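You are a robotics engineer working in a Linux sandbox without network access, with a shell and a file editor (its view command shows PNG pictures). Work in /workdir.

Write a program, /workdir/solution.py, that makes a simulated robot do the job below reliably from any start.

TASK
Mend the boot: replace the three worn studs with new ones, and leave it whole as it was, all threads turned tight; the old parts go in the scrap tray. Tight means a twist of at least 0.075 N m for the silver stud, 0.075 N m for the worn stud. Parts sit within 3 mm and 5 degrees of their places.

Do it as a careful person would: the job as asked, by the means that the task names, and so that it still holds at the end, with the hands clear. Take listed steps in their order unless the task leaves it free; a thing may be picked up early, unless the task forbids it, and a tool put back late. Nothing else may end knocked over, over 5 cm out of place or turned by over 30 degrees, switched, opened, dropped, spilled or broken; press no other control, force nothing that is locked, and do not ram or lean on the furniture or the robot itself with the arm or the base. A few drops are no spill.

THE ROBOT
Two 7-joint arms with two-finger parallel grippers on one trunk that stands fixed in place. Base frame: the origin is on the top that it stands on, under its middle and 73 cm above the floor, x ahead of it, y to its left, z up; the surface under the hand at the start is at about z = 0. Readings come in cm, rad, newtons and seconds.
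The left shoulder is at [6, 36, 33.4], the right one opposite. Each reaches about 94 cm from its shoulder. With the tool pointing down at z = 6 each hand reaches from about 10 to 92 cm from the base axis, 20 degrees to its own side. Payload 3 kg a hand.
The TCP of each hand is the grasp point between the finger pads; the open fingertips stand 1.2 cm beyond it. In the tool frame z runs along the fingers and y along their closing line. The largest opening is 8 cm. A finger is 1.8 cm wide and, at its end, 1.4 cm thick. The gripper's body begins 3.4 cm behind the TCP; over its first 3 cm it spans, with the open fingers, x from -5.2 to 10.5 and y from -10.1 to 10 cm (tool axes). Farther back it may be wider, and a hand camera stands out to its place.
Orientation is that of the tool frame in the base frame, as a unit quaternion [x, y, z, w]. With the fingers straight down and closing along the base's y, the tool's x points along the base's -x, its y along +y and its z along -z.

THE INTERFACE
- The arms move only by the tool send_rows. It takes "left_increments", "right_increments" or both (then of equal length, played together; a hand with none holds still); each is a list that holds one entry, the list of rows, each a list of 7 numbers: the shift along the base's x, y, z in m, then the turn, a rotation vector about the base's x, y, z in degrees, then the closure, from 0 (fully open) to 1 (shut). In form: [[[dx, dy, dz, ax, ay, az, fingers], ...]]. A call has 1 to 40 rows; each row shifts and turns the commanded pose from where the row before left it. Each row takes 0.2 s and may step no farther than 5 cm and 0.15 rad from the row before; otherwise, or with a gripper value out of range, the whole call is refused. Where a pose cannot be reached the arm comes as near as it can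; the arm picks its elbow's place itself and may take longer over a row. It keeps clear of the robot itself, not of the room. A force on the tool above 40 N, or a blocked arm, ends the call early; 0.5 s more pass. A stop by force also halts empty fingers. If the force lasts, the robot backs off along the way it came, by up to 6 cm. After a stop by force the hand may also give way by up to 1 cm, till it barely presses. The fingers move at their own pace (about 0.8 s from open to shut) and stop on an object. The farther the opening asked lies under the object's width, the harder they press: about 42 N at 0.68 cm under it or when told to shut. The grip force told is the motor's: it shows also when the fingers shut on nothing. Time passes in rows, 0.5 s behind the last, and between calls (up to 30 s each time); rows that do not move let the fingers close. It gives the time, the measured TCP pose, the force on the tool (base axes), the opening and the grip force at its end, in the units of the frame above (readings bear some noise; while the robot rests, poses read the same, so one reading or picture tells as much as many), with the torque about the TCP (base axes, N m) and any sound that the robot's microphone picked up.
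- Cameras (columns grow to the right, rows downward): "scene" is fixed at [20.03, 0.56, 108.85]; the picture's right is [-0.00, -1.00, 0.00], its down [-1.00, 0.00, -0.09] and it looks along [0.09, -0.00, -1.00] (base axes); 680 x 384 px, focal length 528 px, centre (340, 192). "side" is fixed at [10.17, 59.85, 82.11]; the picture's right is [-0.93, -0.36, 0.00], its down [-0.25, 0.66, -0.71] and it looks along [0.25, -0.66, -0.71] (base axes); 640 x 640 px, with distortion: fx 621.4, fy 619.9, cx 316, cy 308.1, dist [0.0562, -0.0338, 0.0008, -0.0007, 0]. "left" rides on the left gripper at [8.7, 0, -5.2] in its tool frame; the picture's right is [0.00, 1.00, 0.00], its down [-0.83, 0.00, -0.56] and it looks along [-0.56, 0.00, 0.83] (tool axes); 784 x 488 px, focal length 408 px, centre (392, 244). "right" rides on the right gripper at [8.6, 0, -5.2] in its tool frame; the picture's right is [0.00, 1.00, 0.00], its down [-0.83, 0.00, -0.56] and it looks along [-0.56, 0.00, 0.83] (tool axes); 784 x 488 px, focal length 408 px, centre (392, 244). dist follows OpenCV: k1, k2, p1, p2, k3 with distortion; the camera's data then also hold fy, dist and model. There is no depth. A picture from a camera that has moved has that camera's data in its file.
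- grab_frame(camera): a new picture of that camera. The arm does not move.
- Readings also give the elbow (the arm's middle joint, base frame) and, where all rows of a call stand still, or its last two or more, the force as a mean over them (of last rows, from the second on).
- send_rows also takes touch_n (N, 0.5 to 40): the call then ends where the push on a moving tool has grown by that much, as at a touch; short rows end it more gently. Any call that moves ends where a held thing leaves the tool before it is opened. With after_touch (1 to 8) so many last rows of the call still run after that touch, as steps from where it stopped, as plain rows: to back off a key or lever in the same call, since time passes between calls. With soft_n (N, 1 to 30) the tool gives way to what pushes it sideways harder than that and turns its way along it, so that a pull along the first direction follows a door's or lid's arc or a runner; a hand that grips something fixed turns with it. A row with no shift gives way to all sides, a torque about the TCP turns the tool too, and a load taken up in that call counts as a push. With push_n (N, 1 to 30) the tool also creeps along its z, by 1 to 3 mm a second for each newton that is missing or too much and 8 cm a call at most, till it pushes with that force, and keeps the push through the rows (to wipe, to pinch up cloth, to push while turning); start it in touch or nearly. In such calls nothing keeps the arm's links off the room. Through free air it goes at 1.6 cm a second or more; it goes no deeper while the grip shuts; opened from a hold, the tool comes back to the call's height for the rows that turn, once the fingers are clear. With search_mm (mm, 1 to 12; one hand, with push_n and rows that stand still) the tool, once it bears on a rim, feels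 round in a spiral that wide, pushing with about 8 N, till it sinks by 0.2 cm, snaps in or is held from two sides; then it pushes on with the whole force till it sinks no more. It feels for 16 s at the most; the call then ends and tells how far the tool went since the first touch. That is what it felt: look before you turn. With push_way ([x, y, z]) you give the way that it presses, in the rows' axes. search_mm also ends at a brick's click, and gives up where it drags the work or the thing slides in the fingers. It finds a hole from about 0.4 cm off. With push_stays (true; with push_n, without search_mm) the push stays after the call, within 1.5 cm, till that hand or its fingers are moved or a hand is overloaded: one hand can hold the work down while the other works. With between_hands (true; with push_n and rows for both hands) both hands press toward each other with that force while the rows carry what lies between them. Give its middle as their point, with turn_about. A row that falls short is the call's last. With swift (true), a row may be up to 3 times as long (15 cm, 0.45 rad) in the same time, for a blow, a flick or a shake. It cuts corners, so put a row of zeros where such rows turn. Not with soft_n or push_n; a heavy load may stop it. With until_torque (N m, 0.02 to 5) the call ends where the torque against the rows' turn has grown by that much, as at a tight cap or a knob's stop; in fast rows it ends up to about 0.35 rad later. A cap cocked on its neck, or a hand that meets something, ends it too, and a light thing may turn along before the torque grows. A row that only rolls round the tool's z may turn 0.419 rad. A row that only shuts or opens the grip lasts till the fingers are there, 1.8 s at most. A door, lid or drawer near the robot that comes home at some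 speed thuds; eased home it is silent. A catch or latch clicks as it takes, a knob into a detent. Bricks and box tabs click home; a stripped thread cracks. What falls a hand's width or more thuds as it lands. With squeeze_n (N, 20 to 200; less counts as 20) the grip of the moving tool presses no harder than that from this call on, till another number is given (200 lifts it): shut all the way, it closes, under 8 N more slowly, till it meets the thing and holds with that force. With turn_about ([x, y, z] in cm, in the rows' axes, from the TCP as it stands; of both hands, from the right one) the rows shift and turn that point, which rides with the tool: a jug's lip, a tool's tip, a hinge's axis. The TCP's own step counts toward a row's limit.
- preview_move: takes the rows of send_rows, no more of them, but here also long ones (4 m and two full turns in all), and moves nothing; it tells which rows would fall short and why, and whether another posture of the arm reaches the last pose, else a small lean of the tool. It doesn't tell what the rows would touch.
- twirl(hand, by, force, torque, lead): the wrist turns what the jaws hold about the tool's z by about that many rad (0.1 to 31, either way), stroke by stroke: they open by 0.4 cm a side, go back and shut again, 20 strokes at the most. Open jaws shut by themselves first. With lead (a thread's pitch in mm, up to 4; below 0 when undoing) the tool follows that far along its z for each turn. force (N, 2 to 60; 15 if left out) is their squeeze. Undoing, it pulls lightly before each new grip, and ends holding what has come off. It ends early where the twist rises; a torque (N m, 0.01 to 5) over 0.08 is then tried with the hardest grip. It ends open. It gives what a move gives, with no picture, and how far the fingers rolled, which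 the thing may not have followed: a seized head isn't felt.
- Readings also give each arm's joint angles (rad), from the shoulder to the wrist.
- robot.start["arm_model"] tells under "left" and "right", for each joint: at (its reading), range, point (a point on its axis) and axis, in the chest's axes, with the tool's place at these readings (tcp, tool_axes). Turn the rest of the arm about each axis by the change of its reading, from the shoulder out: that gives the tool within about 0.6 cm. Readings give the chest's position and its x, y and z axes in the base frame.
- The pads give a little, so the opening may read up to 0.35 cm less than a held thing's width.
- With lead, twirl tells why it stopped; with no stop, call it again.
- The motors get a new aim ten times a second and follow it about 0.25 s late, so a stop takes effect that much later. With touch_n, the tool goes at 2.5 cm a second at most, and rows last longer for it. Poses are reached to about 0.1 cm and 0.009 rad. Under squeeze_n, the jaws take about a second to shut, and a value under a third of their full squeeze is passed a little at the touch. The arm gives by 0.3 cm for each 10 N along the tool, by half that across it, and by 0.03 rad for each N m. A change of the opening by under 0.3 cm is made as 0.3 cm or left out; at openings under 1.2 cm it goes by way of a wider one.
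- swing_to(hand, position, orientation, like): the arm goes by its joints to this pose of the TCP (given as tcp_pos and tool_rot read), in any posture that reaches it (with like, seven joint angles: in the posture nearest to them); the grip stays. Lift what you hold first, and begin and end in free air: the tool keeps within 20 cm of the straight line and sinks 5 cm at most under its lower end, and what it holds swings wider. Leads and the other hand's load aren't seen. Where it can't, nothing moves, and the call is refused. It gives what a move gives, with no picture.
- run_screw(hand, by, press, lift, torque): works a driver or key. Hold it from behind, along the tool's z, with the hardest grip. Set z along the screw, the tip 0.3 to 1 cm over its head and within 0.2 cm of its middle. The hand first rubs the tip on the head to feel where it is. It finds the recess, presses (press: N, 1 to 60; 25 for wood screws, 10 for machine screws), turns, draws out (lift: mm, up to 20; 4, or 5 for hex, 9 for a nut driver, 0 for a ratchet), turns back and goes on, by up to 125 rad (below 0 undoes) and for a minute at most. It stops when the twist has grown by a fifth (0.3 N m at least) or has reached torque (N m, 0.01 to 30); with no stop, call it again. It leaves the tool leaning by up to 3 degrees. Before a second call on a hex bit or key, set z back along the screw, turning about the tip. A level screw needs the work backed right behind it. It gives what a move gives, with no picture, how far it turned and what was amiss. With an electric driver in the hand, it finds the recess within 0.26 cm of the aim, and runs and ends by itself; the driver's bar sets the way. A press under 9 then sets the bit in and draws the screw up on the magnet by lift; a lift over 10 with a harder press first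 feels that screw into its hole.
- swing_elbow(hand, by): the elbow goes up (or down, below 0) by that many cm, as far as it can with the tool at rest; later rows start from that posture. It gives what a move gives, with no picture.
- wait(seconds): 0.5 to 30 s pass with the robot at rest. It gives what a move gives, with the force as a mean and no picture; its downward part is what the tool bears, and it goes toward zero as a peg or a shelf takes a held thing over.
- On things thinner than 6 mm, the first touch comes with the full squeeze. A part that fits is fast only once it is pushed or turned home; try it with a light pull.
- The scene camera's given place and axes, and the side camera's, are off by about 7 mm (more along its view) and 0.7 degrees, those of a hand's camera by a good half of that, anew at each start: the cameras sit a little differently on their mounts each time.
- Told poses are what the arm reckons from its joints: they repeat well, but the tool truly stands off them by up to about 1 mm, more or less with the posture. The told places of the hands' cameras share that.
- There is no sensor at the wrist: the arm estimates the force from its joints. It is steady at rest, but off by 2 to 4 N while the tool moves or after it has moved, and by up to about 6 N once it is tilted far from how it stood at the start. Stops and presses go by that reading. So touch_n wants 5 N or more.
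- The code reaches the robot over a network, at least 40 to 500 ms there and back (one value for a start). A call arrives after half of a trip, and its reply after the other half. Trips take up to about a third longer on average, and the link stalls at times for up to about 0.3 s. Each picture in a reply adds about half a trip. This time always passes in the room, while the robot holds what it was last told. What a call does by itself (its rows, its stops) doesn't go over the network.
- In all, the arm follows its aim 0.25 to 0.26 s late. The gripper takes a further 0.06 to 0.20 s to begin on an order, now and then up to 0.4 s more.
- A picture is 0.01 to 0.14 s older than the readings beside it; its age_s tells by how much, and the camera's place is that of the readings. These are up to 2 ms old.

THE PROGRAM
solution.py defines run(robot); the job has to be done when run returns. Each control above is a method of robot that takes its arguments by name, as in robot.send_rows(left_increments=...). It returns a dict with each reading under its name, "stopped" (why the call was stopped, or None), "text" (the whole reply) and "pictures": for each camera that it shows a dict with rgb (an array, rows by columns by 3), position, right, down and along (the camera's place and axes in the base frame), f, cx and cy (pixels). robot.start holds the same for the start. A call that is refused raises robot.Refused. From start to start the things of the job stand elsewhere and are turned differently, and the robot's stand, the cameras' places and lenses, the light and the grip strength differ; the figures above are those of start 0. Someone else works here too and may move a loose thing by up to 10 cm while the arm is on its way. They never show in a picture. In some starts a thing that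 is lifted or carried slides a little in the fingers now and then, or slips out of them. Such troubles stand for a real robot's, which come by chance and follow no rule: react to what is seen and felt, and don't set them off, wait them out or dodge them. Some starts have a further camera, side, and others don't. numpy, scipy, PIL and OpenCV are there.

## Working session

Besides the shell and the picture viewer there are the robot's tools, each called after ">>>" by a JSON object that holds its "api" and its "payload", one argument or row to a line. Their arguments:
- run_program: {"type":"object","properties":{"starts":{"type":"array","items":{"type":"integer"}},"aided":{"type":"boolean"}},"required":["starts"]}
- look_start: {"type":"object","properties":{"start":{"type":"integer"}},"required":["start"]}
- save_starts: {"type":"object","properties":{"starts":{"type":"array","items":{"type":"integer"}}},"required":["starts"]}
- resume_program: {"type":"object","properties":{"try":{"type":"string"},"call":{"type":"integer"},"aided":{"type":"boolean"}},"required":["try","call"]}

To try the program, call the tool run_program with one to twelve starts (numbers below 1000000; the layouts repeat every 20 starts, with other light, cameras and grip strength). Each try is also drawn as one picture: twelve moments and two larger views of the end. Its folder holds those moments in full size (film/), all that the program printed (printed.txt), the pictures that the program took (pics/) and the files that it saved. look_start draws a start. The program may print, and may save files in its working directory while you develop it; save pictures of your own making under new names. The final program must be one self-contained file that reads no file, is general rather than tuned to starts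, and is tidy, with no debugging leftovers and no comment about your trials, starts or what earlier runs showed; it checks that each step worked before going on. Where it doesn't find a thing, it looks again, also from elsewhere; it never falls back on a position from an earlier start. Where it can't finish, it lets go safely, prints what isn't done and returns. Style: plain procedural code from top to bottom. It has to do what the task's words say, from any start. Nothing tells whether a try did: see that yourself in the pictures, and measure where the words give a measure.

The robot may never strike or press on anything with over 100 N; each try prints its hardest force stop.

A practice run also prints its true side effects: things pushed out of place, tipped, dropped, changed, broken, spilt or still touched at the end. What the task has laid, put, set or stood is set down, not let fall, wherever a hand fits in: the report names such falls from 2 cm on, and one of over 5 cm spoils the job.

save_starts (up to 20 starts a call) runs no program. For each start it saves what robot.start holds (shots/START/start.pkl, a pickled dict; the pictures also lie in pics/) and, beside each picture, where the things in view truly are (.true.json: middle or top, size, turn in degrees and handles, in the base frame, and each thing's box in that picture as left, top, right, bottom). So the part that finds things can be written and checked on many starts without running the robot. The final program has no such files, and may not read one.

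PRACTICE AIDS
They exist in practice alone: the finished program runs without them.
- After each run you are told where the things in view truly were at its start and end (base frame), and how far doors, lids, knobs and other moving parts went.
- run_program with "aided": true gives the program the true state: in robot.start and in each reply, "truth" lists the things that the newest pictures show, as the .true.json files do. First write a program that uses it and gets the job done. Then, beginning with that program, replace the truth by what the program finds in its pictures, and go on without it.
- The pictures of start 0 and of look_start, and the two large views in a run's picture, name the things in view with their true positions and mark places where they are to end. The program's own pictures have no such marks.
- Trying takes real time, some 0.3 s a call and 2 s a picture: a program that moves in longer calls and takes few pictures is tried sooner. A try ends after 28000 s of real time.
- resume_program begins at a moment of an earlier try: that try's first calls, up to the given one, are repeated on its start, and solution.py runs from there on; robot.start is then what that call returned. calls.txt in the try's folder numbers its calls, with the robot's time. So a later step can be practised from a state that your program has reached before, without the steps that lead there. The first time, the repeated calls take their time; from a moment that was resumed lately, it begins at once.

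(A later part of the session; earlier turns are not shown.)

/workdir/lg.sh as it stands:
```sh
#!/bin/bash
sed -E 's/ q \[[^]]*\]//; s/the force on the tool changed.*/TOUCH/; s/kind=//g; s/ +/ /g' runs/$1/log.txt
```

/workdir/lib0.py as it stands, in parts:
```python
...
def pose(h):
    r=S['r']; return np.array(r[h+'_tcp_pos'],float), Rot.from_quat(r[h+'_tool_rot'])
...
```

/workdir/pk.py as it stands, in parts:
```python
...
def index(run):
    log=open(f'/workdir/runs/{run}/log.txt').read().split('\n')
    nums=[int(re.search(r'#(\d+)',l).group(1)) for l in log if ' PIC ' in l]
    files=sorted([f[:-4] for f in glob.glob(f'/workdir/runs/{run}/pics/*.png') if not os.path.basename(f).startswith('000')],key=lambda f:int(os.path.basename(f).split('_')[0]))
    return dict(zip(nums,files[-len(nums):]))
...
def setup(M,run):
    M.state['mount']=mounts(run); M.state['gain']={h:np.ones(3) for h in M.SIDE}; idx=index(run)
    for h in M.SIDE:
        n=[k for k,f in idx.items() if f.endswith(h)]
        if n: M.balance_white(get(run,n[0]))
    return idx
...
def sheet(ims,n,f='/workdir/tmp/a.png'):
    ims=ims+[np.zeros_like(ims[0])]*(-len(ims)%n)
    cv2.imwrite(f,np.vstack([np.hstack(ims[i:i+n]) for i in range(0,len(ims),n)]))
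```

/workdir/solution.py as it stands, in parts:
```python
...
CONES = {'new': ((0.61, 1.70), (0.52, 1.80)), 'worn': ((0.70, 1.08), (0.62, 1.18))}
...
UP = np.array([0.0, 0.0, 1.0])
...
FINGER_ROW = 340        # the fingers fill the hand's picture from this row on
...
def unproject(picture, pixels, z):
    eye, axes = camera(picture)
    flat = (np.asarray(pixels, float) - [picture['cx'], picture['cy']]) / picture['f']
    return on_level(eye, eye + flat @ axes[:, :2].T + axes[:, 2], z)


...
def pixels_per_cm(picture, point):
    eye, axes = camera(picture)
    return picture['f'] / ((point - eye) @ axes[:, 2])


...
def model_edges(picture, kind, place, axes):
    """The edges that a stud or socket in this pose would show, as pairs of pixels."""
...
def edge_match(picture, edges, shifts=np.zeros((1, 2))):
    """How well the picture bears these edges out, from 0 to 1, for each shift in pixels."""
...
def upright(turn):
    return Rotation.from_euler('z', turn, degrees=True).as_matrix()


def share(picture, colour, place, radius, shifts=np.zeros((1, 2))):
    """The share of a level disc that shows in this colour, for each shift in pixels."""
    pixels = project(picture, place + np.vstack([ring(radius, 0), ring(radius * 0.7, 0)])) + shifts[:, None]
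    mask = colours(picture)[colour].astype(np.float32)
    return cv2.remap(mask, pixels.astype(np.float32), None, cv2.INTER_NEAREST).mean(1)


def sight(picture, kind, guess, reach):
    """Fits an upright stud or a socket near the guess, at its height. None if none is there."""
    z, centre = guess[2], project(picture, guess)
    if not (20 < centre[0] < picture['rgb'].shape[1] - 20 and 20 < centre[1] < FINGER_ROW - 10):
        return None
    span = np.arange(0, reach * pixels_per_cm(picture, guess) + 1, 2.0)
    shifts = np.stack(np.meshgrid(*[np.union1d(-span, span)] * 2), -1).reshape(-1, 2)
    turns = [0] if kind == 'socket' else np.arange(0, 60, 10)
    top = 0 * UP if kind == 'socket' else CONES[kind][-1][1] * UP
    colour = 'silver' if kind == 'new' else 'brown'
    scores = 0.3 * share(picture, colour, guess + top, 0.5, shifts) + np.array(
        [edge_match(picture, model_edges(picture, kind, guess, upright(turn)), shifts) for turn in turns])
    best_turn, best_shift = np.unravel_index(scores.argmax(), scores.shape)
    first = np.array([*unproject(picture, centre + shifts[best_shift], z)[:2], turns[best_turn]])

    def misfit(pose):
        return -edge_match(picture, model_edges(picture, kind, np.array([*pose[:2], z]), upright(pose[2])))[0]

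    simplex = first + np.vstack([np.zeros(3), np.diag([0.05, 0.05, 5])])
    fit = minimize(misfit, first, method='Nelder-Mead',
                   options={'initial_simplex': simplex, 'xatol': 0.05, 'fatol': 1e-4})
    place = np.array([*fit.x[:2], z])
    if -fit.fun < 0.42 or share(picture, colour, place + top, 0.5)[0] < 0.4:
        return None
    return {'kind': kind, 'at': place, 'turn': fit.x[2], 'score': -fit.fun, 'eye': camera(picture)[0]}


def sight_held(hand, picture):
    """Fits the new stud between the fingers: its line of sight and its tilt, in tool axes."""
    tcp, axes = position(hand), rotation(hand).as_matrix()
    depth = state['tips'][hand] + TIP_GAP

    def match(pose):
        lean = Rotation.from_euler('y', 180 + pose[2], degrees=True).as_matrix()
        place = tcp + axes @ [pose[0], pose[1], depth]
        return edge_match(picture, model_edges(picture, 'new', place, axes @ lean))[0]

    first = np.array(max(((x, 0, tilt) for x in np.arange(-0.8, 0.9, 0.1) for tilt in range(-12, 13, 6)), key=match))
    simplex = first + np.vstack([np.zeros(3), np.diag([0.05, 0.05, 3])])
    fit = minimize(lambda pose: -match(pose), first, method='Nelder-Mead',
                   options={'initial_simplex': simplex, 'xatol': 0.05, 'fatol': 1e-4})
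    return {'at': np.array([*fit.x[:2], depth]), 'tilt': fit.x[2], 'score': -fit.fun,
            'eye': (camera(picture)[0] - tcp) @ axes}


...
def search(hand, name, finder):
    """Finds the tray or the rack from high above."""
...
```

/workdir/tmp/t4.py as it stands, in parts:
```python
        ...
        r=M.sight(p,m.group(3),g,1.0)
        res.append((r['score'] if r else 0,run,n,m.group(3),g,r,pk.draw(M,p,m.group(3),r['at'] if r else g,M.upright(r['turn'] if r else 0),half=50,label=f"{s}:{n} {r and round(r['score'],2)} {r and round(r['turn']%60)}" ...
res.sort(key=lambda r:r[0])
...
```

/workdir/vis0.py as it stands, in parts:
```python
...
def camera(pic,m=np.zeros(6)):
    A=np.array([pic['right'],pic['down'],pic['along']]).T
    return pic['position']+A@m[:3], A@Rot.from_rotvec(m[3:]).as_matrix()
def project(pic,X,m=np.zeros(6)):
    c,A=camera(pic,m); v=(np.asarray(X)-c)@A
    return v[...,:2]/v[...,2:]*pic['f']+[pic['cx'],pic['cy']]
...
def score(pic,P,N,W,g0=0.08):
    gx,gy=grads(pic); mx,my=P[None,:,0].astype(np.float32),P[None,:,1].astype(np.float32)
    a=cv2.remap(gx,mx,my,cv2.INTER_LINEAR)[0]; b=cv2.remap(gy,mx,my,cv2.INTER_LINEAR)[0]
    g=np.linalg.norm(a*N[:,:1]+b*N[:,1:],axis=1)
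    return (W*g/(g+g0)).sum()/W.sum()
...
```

View /workdir/tmp/a.png

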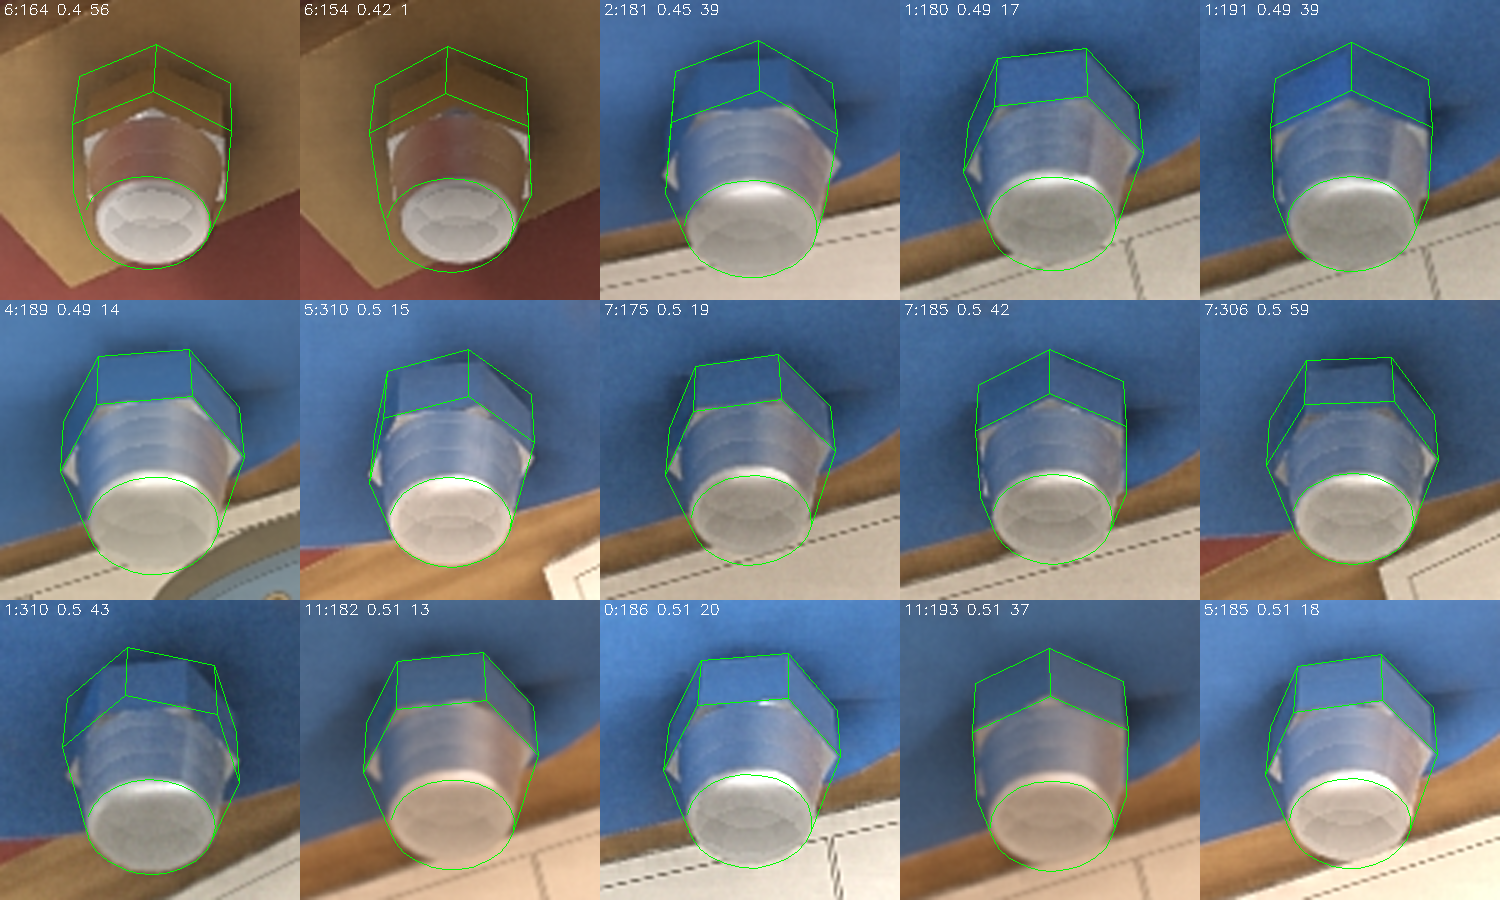

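```bash
cd /workdir; cat > tmp/forces.py <<'E'
import re,sys,numpy as np,glob
for f in sorted(glob.glob(f'/workdir/runs/{sys.argv[1]}_start*/log.txt')):
    o=[]
    for l in open(f):
        m=re.search(r'#(\d+)\s+\. (\w+) (\w) (.*?) F \[([^]]*)\]',l)
        if m:
            F=np.array(m.group(5).split(','),float)
            if np.hypot(*F[:2])>5.5 or abs(F[2])>7: o.append(f"#{m.group(1)}{m.group(3)}:{'push' if 'push' in l else m.group(2)[:4]}{np.round(F).astype(int)}")
    print(f.split('/')[-2],' '.join(o))
E
python3 tmp/forces.py 009; for s in 10 11; do ./lg.sh 009_start$s | grep -E 'twirl|sight_held|push_n|touch_n 5|TRUTH' | awk '/twirl l|sight_held/{f=1} f' | grep -vE "scrap|mounte|red wo" | cut -c1-190; done
```

```text
009_start0 #167l:push[-6 -4  5] #231l:push[-8 -2  5] #232l:send[-4 -5  0]
009_start1 #162l:push[3 5 6] #290l:push[ 6 -4  5]
009_start10 #231l:push[-6  8  6] #232l:send[-5  3  1]
009_start11 #163l:push[ 6 -1  5] #164l:send[ 6 -2 -2] #230l:send[ 3 -6 -2]
009_start2 #71r:send[4 4 1] #160l:push[9 4 4]
009_start3 
009_start4 #231l:push[-8  0  6]
009_start5 #292l:push[-7  0  4] #293l:send[-6  2  1]
009_start6 
009_start7 #157l:push[-12   3   4] #221l:push[-12   6   5] #286l:push[-7  8  4] #287l:send[-4  6  2]
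009_start8 
009_start9 
 781.8 #166 = sight_held [left] -> {at=[0.05 0.01 1.45] tilt=1.72 score=0.56}
 781.8 #167 TRUTH [('silver', [36.6, 14.4, 18.6], 1, 70.0)]
 784.5 #168 TRUTH [('silver', [36.6, 14.3, 17.9], 0, 69.0)]
 792.1 #169 . send_ l 20 [[push_n 5] [turn_about [-0.10 0.05 -1.99]]] [36.64, 14.26, 18.72] F [4.4, 2.8, 4.1] w 1.42 
 793.4 #170 . send_ l 8 [[touch_n 5]] [36.63, 14.25, 18.72] F [3.4, 0.8, -0.4] w 1.42 stopped in row 2 (left hand): TOUCH
 875.6 #182 . twirl l [[by 17] [force 25] [torque 0.12] [lead 1.00]] [36.66, 14.27, 18.46] F [-0.2, -0.6, -1.6] w 2.46 17.0 
 813.4 #182 TRUTH [('silver', [36.6, 14.3, 17.6], 0, 56.0)]
 954.5 #194 . twirl l [[by 17] [force 25] [torque 0.12] [lead 1.00]] [36.62, 14.27, 18.21] F [-0.8, 0.0, -0.7] w 2.46 14.172 the twist at the wrist rose to the torque asked for 
 894.4 #194 TRUTH [('silver', [36.6, 14.3, 17.3], 0, -38.0)]
 983.1 #204 . twirl l [[by 6.00] [force 25] [torque 0.12] [lead 1.00]] [36.63, 14.2, 18.21] F [-0.3, 0.1, -0.6] w 2.46 0.035 the twist at the wrist rose to the torque asked for 
 1017.8 #224 TRUTH [('silver', [33.0, -19.0, 4.2], 0, -90.0)]
 1019.9 #225 TRUTH [('silver', [33.0, -19.0, 23.4], 1, -90.0)]
 1024.5 #227 TRUTH [('silver', [31.6, 1.8, 21.2], 0, -68.0)]
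 1025.7 #228 = sight_held [left] -> {at=[-0.15 -0.03 1.45] tilt=1.53 score=0.47}
 1025.7 #229 TRUTH [('silver', [31.6, 1.6, 18.7], 1, -68.0)]
 1028.5 #230 TRUTH [('silver', [31.6, 1.7, 17.9], 0, -68.0)]
 1036.3 #231 . send_ l 20 [[push_n 5] [turn_about [0.03 -0.07 -1.98]]] [31.57, 1.6, 18.69] F [-6.4, 7.6, 5.5] w 1.42 
 1037.7 #232 . send_ l 8 [[touch_n 5]] [31.57, 1.59, 18.69] F [-5.0, 3.3, 1.4] w 1.42 stopped in row 2 (left hand): TOUCH
 1120.4 #245 . twirl l [[by 17] [force 25] [torque 0.12] [lead 1.00]] [31.57, 1.6, 18.37] F [-0.6, -1.2, -1.4] w 2.38 17.0 
 1058.3 #245 TRUTH [('silver', [31.6, 1.7, 17.6], 0, -82.0)]
 1196.2 #255 . twirl l [[by 17] [force 25] [torque 0.12] [lead 1.00]] [31.59, 1.62, 18.19] F [-1.0, -1.0, -1.3] w 2.46 13.998 the twist at the wrist rose to the torque asked for 
 1137.6 #255 TRUTH [('silver', [31.6, 1.7, 17.3], 0, -175.0)]
 1226.8 #267 . twirl l [[by 6.38] [force 25] [torque 0.12] [lead 1.00]] [31.57, 1.58, 18.21] F [-0.3, -0.7, -0.5] w 2.46 0.035 the twist at the wrist rose to the torque asked for 
 1263.6 #287 TRUTH [('silver', [38.9, -18.9, 4.2], 0, -90.0)]
 1265.8 #288 TRUTH [('silver', [39.0, -19.0, 23.3], 1, -90.0)]
 1271.3 #290 TRUTH [('silver', [37.5, -4.1, 21.2], 0, -7.0)]
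 1273.5 #292 = sight_held [left] -> {at=[-0.03 0.01 1.45] tilt=3.07 score=0.45}
 1273.5 #293 TRUTH [('silver', [37.3, -4.0, 18.6], 0, -7.0)]
 1276.2 #294 TRUTH [('silver', [37.4, -4.1, 17.9], 0, -7.0)]
 1284.0 #295 . send_ l 20 [[push_n 5] [turn_about [-0.04 0.03 -1.99]]] [37.39, -4.18, 18.72] F [1.0, -0.9, 3.5] w 1.42 
 1285.3 #296 . send_ l 8 [[touch_n 5]] [37.39, -4.18, 18.72] F [-0.1, -2.5, -1.0] w 1.42 stopped in row 2 (left hand): TOUCH
 1364.9 #307 . twirl l [[by 17] [force 25] [torque 0.12] [lead 1.00]] [37.4, -4.15, 18.46] F [-0.1, 0.4, -1.1] w 2.46 17.0 
 1303.4 #307 TRUTH [('silver', [37.4, -4.1, 17.6], 0, -19.0)]
 1443.2 #319 . twirl l [[by 17] [force 25] [torque 0.12] [lead 1.00]] [37.37, -4.16, 18.07] F [0.0, -2.0, -1.9] w 2.38 13.788 the twist at the wrist rose to the torque asked for 
 1383.9 #319 TRUTH [('silver', [37.4, -4.1, 17.3], 0, -114.0)]
 1471.7 #329 . twirl l [[by 6.79] [force 25] [torque 0.12] [lead 1.00]] [37.37, -4.13, 18.26] F [-1.2, -0.3, 0.3] w 2.46 0.035 the twist at the wrist rose to the torque asked for 
 775.7 #160 = sight_held [left] -> {at=[0.02 0.04 1.45] tilt=1.76 score=0.58}
 775.7 #161 TRUTH [('silver', [36.7, -0.7, 18.6], 0, -5.0)]
 778.5 #162 TRUTH [('silver', [36.6, -0.7, 17.9], 0, -5.0)]
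 786.2 #163 . send_ l 20 [[push_n 5] [turn_about [-0.04 0.08 -2.02]]] [36.65, -0.69, 18.64] F [5.6, -1.4, 4.7] w 1.41 
 787.6 #164 . send_ l 8 [[touch_n 5]] [36.64, -0.69, 18.64] F [5.6, -1.9, -1.5] w 1.41 stopped in row 2 (left hand): TOUCH
 870.3 #176 . twirl l [[by 17] [force 25] [torque 0.12] [lead 1.00]] [36.6, -0.69, 18.26] F [1.1, -0.8, -1.8] w 2.37 17.0 
 808.0 #176 TRUTH [('silver', [36.6, -0.7, 17.6], 0, -17.0)]
 947.9 #187 . twirl l [[by 17] [force 25] [torque 0.12] [lead 1.00]] [36.62, -0.71, 18.17] F [0.5, -0.9, -0.3] w 2.49 13.998 the twist at the wrist rose to the torque asked for 
 889.2 #187 TRUTH [('silver', [36.6, -0.7, 17.3], 0, -113.0)]
 978.0 #198 . twirl l [[by 7.37] [force 25] [torque 0.12] [lead 1.00]] [36.61, -0.64, 18.13] F [0.4, -1.5, -0.6] w 2.46 0.035 the twist at the wrist rose to the torque asked for 
 1020.7 #220 TRUTH [('silver', [33.0, -34.0, 4.2], 0, -90.0)]
 1022.8 #221 TRUTH [('silver', [33.0, -33.9, 23.3], 0, -90.0)]
 1027.5 #223 TRUTH [('silver', [31.4, -13.2, 21.1], 0, -78.0)]
 1028.6 #224 TRUTH [('silver', [31.5, -13.4, 21.1], 0, -78.0)]
 1030.9 #226 = sight_held [left] -> {at=[0.09 0.04 1.45] tilt=2.49 score=0.51}
 1030.9 #227 TRUTH [('silver', [31.5, -13.3, 18.6], 0, -78.0)]
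 1033.8 #228 TRUTH [('silver', [31.5, -13.3, 17.9], 0, -78.0)]
 1041.4 #229 . send_ l 20 [[push_n 5] [turn_about [-0.05 0.11 -2.03]]] [31.51, -13.29, 18.65] F [2.8, -4.7, 4.0] w 1.41 
 1042.8 #230 . send_ l 8 [[touch_n 5]] [31.51, -13.29, 18.66] F [2.6, -5.6, -1.7] w 1.41 stopped in row 2 (left hand): TOUCH
 1121.8 #240 . twirl l [[by 17] [force 25] [torque 0.12] [lead 1.00]] [31.5, -13.31, 18.32] F [-0.2, -0.7, -1.6] w 2.49 17.0 
 1060.4 #240 TRUTH [('silver', [31.5, -13.3, 17.6], 0, -89.0)]
 1199.7 #250 . twirl l [[by 17] [force 25] [torque 0.12] [lead 1.00]] [31.49, -13.28, 18.16] F [0.6, -0.5, -1.8] w 2.46 13.806 the twist at the wrist rose to the torque asked for 
 1140.0 #250 TRUTH [('silver', [31.5, -13.3, 17.3], 0, 174.0)]
 1228.5 #260 . twirl l [[by 7.59] [force 25] [torque 0.12] [lead 1.00]] [31.48, -13.2, 18.16] F [-1.1, -1.6, -1.2] w 2.46 0.035 the twist at the wrist rose to the torque asked for 
 1275.5 #285 TRUTH [('silver', [39.0, -34.0, 4.2], 1, -91.0)]
 1277.7 #286 TRUTH [('silver', [39.0, -34.0, 23.2], 1, -91.0)]
 1280.1 #287 TRUTH [('silver', [39.0, -34.1, 23.4], 1, -91.0)]
 1289.0 #290 TRUTH [('silver', [37.2, -19.1, 21.2], 1, 105.0)]
 1290.1 #291 = sight_held [left] -> {at=[0.07 0.02 1.45] tilt=3.01 score=0.55}
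 1290.1 #292 TRUTH [('silver', [37.3, -19.1, 18.5], 0, 105.0)]
 1292.8 #293 TRUTH [('silver', [37.3, -19.1, 17.9], 0, 104.0)]
 1301.1 #294 . send_ l 20 [[push_n 5] [turn_about [-0.03 0.08 -2.05]]] [37.24, -19.11, 18.68] F [2.9, -2.8, 3.5] w 1.41 
 1302.5 #295 . send_ l 8 [[touch_n 5]] [37.24, -19.11, 18.68] F [1.3, -4.4, -2.0] w 1.41 stopped in row 2 (left hand): TOUCH
 1381.2 #305 . twirl l [[by 17] [force 25] [torque 0.12] [lead 1.00]] [37.23, -19.13, 18.53] F [-0.2, -1.3, -1.8] w 2.46 17.0 
 1319.9 #305 TRUTH [('silver', [37.2, -19.1, 17.6], 0, 91.0)]
 1459.1 #316 . twirl l [[by 17] [force 25] [torque 0.12] [lead 1.00]] [37.19, -19.14, 18.19] F [-0.5, -0.3, -2.0] w 2.37 14.085 the twist at the wrist rose to the torque asked for 
 1399.8 #316 TRUTH [('silver', [37.2, -19.1, 17.3], 0, -4.0)]
 1488.3 #326 . twirl l [[by 7.41] [force 25] [torque 0.12] [lead 1.00]] [37.22, -19.04, 18.17] F [0.1, -1.3, -2.2] w 2.46 0.017 the twist at the wrist rose to the torque asked for 
```

```bash
cd /workdir; cat > tmp/slide.py <<'E'
import re,sys,numpy as np,glob,ast
for f in sorted(glob.glob(f'/workdir/runs/{sys.argv[1]}_start*/log.txt')):
    o=[];prev=None
    for l in open(f):
        m=re.search(r'#(\d+)\s+\. (\w+) (\w) .*?\[([-\d.]+, [-\d.]+, [-\d.]+)\] F .* w ([\d.]+)',l)
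        if m: tcp=np.array(m.group(4).split(','),float); w=float(m.group(5)); n=m.group(1)
        if m and w>2: prev=None
        if 'TRUTH' in l and 1<w<2:
            for t in ast.literal_eval(l[l.index('[('):]):
                d=np.array(t[1])-tcp
                if t[0][:4] in('worn','silv') and np.linalg.norm(d)<2.5:
                    cur=np.array([np.hypot(*d[:2]),d[2],t[2]/20])
                    if prev is None or np.abs(cur-prev).max()>0.17: o.append(f"{'|' if prev is None else '>>'}#{n}{t[0][0]}({cur[0]:.1f},{cur[1]:.1f},{t[2]})"); prev=cur
    print(f.split('/')[-2][4:],' '.join(o))
E
python3 tmp/slide.py 009
cat > tmp/t5.py <<'E'
import sys; sys.path.insert(0,'/workdir')
import main as M, numpy as np, cv2, pk,re
ims=[]
for s in (0,1,4,7,10,11):
    run=f'009_start{s}'; idx=pk.setup(M,run)
    for l in open(f'runs/{run}/log.txt'):
        m=re.search(r'#(\d+)\s+= sight_held',l)
        if m:
            p=pk.get(run,int(m.group(1))); ims.append(cv2.resize(p['rgb'][255:488,292:492,::-1],None,fx=1.3,fy=1.3,interpolation=cv2.INTER_CUBIC))
pk.sheet(ims,6)
E
python3 tmp/t5.py
```

```text
start0 |#44w(0.1,-1.1,1) |#76w(0.1,-1.0,0) |#103w(0.1,-1.2,0) |#158s(0.1,-0.8,1) |#223s(0.1,-0.8,2) |#289s(0.1,-0.9,0)
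start1 |#39w(0.0,-1.1,1) |#69w(0.0,-0.9,1) |#100w(0.1,-1.0,1) |#154s(0.0,-0.8,0) |#217s(0.0,-0.8,0) |#278s(0.0,-0.8,2)
start10 |#38w(0.1,-1.1,1) |#74w(0.0,-1.1,1) |#103w(0.0,-1.1,0) |#157s(0.1,-0.9,1) |#224s(0.1,-0.9,0) |#287s(0.2,-0.9,0)
start11 |#40w(0.1,-1.1,0) |#70w(0.1,-1.1,1) |#97w(0.1,-1.1,1) |#155s(0.1,-0.8,0) |#220s(0.0,-0.8,0) |#285s(0.1,-0.8,1)
start2 |#42w(0.1,-1.2,1) |#74w(0.1,-1.1,0) |#103w(0.1,-1.1,1) |#151s(0.1,-0.8,1)
start3 |#44w(0.1,-1.1,0) >>#47w(0.1,-1.4,0) |#74w(0.1,-1.0,0) |#104w(0.1,-1.1,1)
start4 |#39w(0.1,-1.3,0) |#71w(0.1,-1.0,1) |#106w(0.0,-1.2,1) |#163s(0.1,-0.8,0) |#222s(0.1,-0.7,2) |#286s(0.1,-0.7,2)
start5 |#39w(0.0,-1.0,1) |#68w(0.0,-1.0,0) |#99w(0.0,-1.1,1) |#154s(0.0,-0.9,2) |#219s(0.0,-1.0,0) |#284s(0.0,-0.9,4) >>#291s(0.1,-1.1,7)
start6 |#44w(0.1,-1.2,1) |#73w(0.1,-1.1,0) |#105w(0.1,-1.2,1) >>#107w(0.1,-1.4,1) >>#110w(0.1,-1.6,0)
start7 |#38w(0.0,-1.1,1) |#67w(0.0,-1.1,1) |#98w(0.1,-1.2,1) |#148s(0.2,-0.8,3) |#212s(0.1,-0.8,0) |#277s(0.2,-0.9,0)
start8 |#39w(0.0,-1.0,1) |#69w(0.1,-1.1,0) |#99w(0.0,-1.2,1)
start9 |#41w(0.0,-1.1,0) |#72w(0.1,-1.1,1) |#105w(0.1,-1.2,1)
```

View /workdir/tmp/a.png

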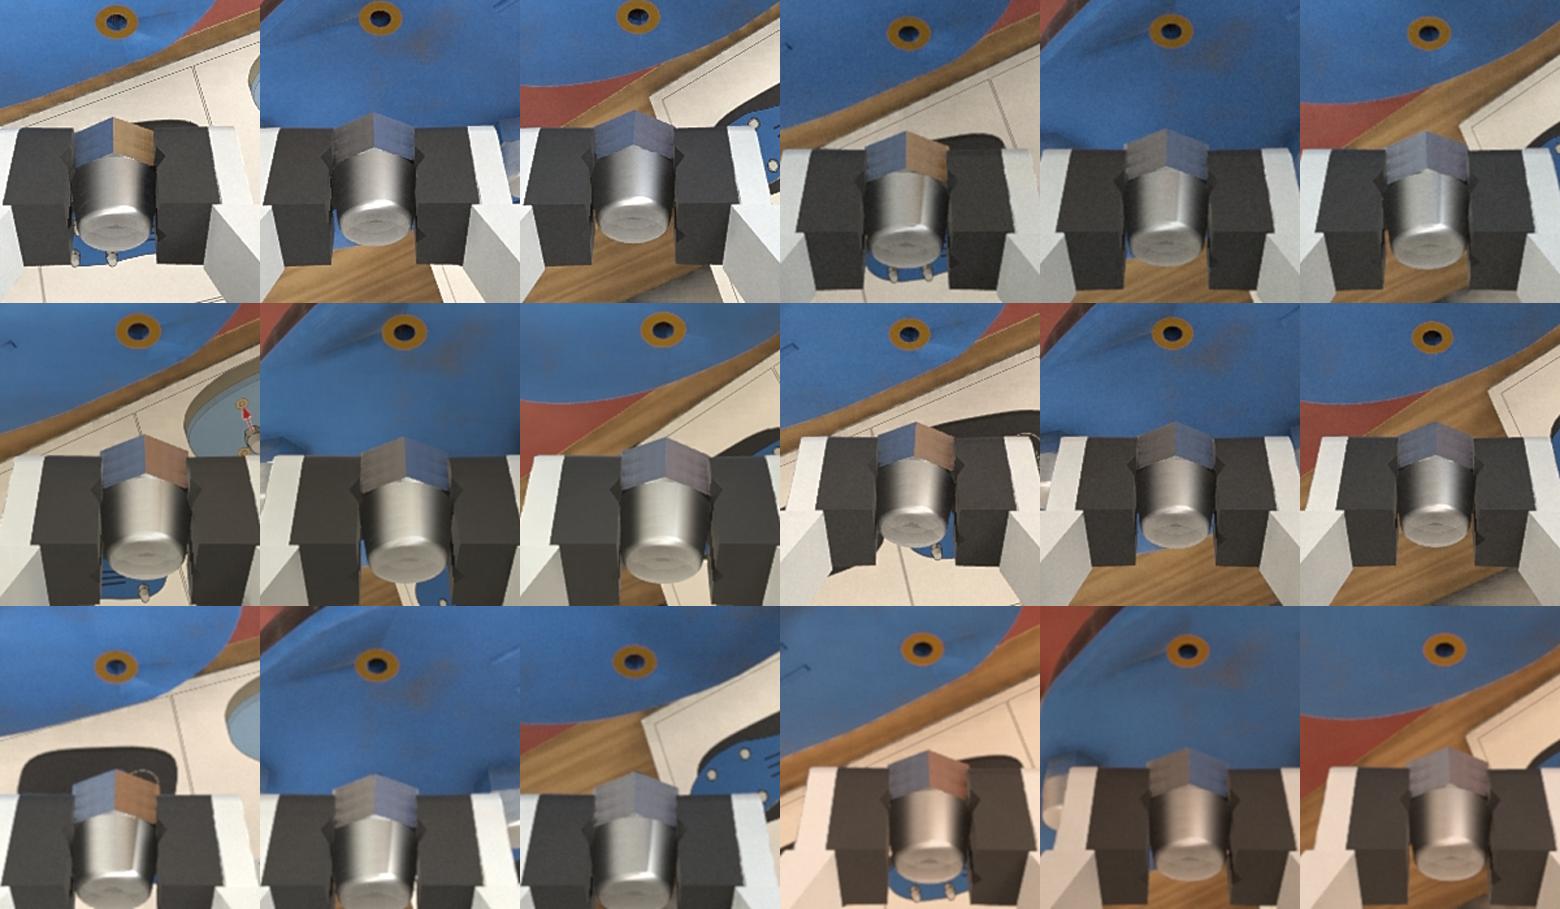

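```bash
cd /workdir; python3 - <<'E'
s=open('main.py').read()
a=s.index("def sight(picture"); b=s.index("def sight_held(")
s=s[:a]+'''def square(reach, step):
    span = np.arange(-(reach // step), reach // step + 1) * step
    return np.stack(np.meshgrid(span, span), -1).reshape(-1, 2)


def polish(match, first, steps):
    """Climbs from the first guess to the nearest best match. Gives the values and their score."""
    options = {'initial_simplex': np.vstack([np.zeros(len(steps)), np.eye(len(steps))]), 'xatol': 0.1, 'fatol': 1e-3}
    fit = minimize(lambda way: -match(first + way * steps), np.zeros(len(steps)), method='Nelder-Mead', options=options)
    return first + fit.x * steps, -fit.fun


def sight(picture, kind, guess, reach):
    """Fits an upright stud or a socket near the guess, at its height. None if none is there."""
    z, centre = guess[2], project(picture, guess)
    if not (20 < centre[0] < picture['rgb'].shape[1] - 20 and 20 < centre[1] < FINGER_ROW - 10):
        return None
    top = 0 * UP if kind == 'socket' else CONES[kind][-1][1] * UP
    place, scale = guess, pixels_per_cm(picture, guess)
    for shifts, step, weight in ((square(reach * scale, 2), 10, 0.3), (square(0.15 * scale, 1), 4, 0.05)):
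        turns = [0] if kind == 'socket' else range(0, 60, step)
        scores = weight * share(picture, TOP_COLOUR[kind], place + top, 0.5, shifts) + np.array(
            [edge_match(picture, model_edges(picture, kind, place, upright(turn)), shifts) for turn in turns])
        best_turn, best_shift = np.unravel_index(scores.argmax(), scores.shape)
        place = unproject(picture, project(picture, place) + shifts[best_shift], z)

    def match(pose):
        return edge_match(picture, model_edges(picture, kind, np.array([*pose[:2], z]), upright(pose[2])))[0]

    (x, y, turn), score = polish(match, [*place[:2], turns[best_turn]], np.array([0.03, 0.03, 3]))
    place = np.array([x, y, z])
    if score < 0.36 or share(picture, TOP_COLOUR[kind], place + top, 0.5)[0] < 0.4:
        return None
    return {'kind': kind, 'at': place, 'turn': turn, 'score': score, 'eye': camera(picture)[0]}


'''+s[b:]
open('main.py','w').write(s)
E
sed -i 's/^pk.sheet(.*/pk.sheet([r[6] for r in res[:10]]+[r[6] for r in res if r[3]=="worn"][:5],5)/' tmp/t4.py; time python3 tmp/t4.py
```

```text
190 [0.43 0.51 0.57 0.6  0.68]
rack turns [ 1.  2.  0. -1.  0.  0. -1.  0.  1.  1. -1. -0.  1.  0. -0.  0. -0. -1. -1. -0.  0. -0. -0. -0.]
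rack errs [[ 0.27  0.31 -0.08 -0.06  0.06 -0.02 -0.04 -0.07  0.01  0.01 -0.04  0.05 -0.01  0.08  0.05  0.01  0.07  0.05 -0.05 -0.05 -0.   -0.06  0.01  0.03]
 [ 0.43  0.44 -0.12  0.07  0.08 -0.13 -0.03  0.09 -0.12  0.07  0.06  0.03 -0.05  0.12  0.04 -0.03  0.03  0.12 -0.02 -0.01  0.07  0.   -0.06  0.06]]
worn turns [-19.   1.   1.   0.   1.  -0.  -1.   0.   1.   1.   1.   2.  -1.   1.   1.   0.  -1.   0.   0.  -1.   1.   1.  -1.   0.   0.   0.   0.   1.   1.  -1.   0.  -0.  -1.   0.  -0.   0.]
real	0m36.479s
user	0m36.975s
sys	0m1.889s
```

View /workdir/tmp/a.png

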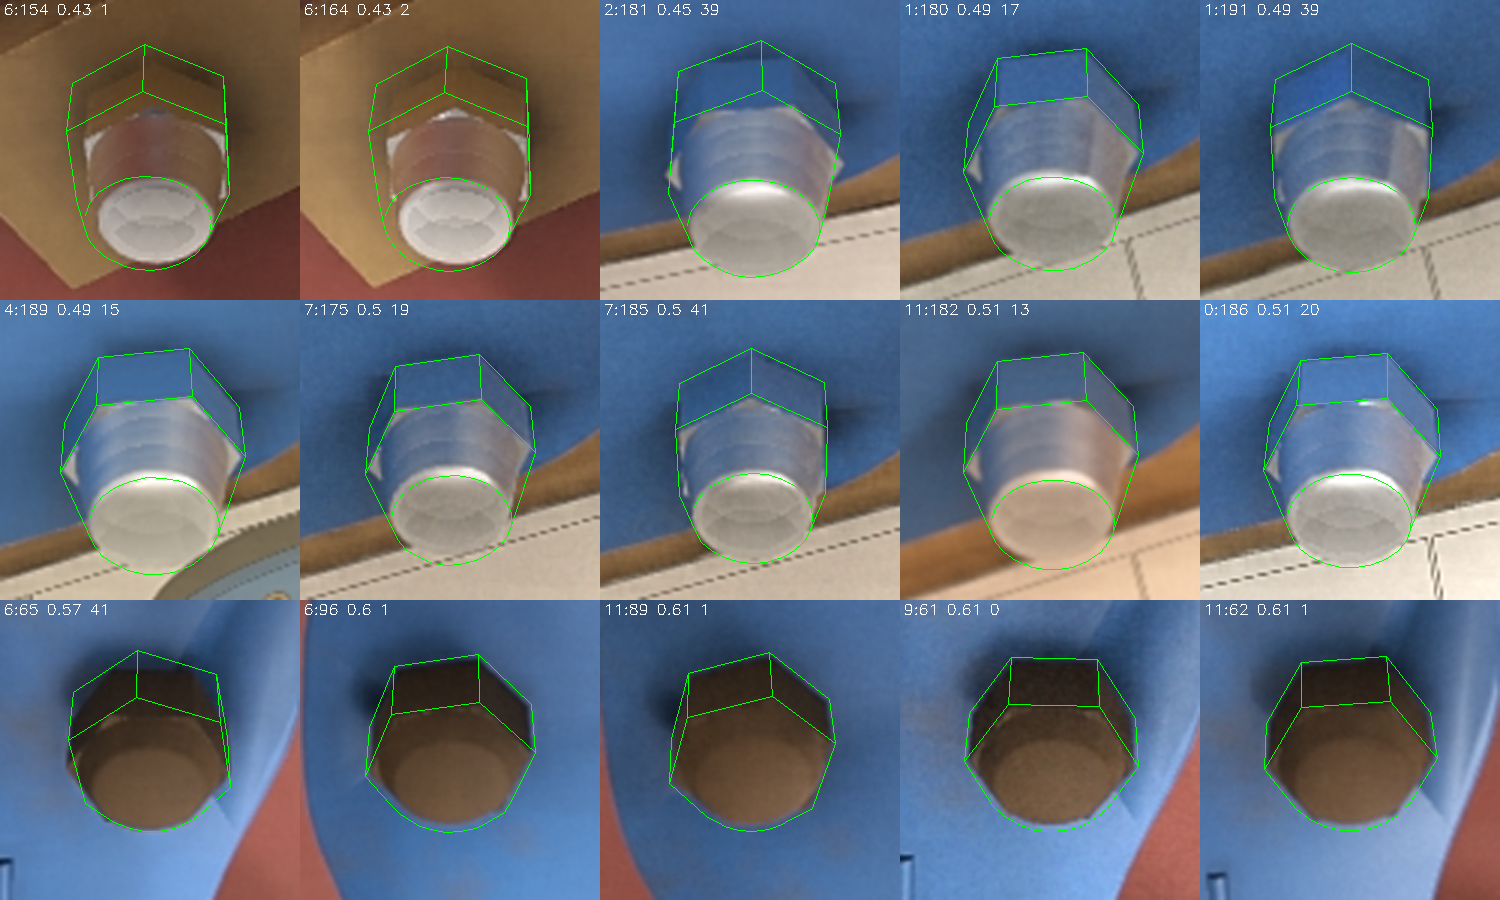

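```bash
cd /workdir; python3 - <<'E'
s=open('main.py').read()
a=s.index("    place, scale = guess, pixels_per_cm"); b=s.index("    if score < 0.36")
s=s[:a]+'''    scale = pixels_per_cm(picture, guess)

    def match(pose, shifts=np.zeros((1, 2))):
        edges = model_edges(picture, kind, np.array([*pose[:2], z]), upright(pose[2]))
        middle = (edges.min((0, 1)) + edges.max((0, 1))) / 2
        return edge_match(picture, middle + (edges - middle) * np.clip(pose[3], 0.88, 1.06), shifts)

    place = guess
    for shifts, step, sizes, weight in ((square(reach * scale, 2), 10, [0.97], 0.3),
                                        (square(0.12 * scale, 1), 6, [0.92, 0.96, 1.0], 0.05)):
        poses = [(*place[:2], turn, size) for turn in range(0, 1 if kind == 'socket' else 60, step) for size in sizes]
        scores = weight * share(picture, TOP_COLOUR[kind], place + top, 0.5, shifts) + np.array(
            [match(pose, shifts) for pose in poses])
        best_pose, best_shift = np.unravel_index(scores.argmax(), scores.shape)
        place = unproject(picture, project(picture, place) + shifts[best_shift], z)
    (x, y, turn, size), score = polish(lambda pose: match(pose)[0], [*place[:2], *poses[best_pose][2:]],
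                                    np.array([0.03, 0.03, 3, 0.02]))
    place = np.array([x, y, z])
'''+s[b:]
s=s.replace("'turn': turn, 'score': score,","'turn': turn, 'size': size, 'score': score,")
open('main.py','w').write(s)
E
cat >> tmp/t4.py <<'E'
for k in ('worn','new'): print(k,np.percentile([r[5]['size'] for r in res if r[5] and r[3]==k],[0,5,25,50,75,100]))
E
sed -i "s/{r and round(r\['turn'\]%60)}/{r and round(r['turn']%60)} {r and round(r['size'],2)}/" tmp/t4.py; time python3 tmp/t4.py
```

```text
190 [0.54 0.56 0.6  0.62 0.7 ]
rack turns [ 0. -2.  0. -1.  1.  0. -1.  1.  0.  0.  0.  1.  0.  2.  0.  1.  0. -1. -0. -1. -0.  1. -1. -0.]
rack errs [[-0.08 -0.07 -0.02 -0.04  0.01  0.06 -0.04 -0.02  0.01  0.07  0.06  0.05  0.02  0.3  -0.08  0.35  0.08 -0.05 -0.05  0.06 -0.05 -0.    0.01  0.03]
 [-0.12  0.08 -0.13 -0.03 -0.12  0.08  0.06 -0.04 -0.03  0.03  0.03  0.05  0.08  0.33  0.11  0.34  0.13 -0.02 -0.02  0.12  0.    0.07 -0.06  0.07]]
worn turns [ 0. -0.  0. -0.  1.  0.  0.  0.  0.  0.  1. -0.  1.  1. -0.  0.  0. -1.  1. -0. -0. -0.  1.  1. -0. -0. -2. -0. -1. -0.  0. -0.  0. -0. -0. -0.]
worn [0.94 0.94 0.96 0.96 0.97 0.98]
new [0.88 0.95 0.96 0.98 0.99 1.01]
real	0m41.212s
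user	0m42.144s
sys	0m1.755s
```

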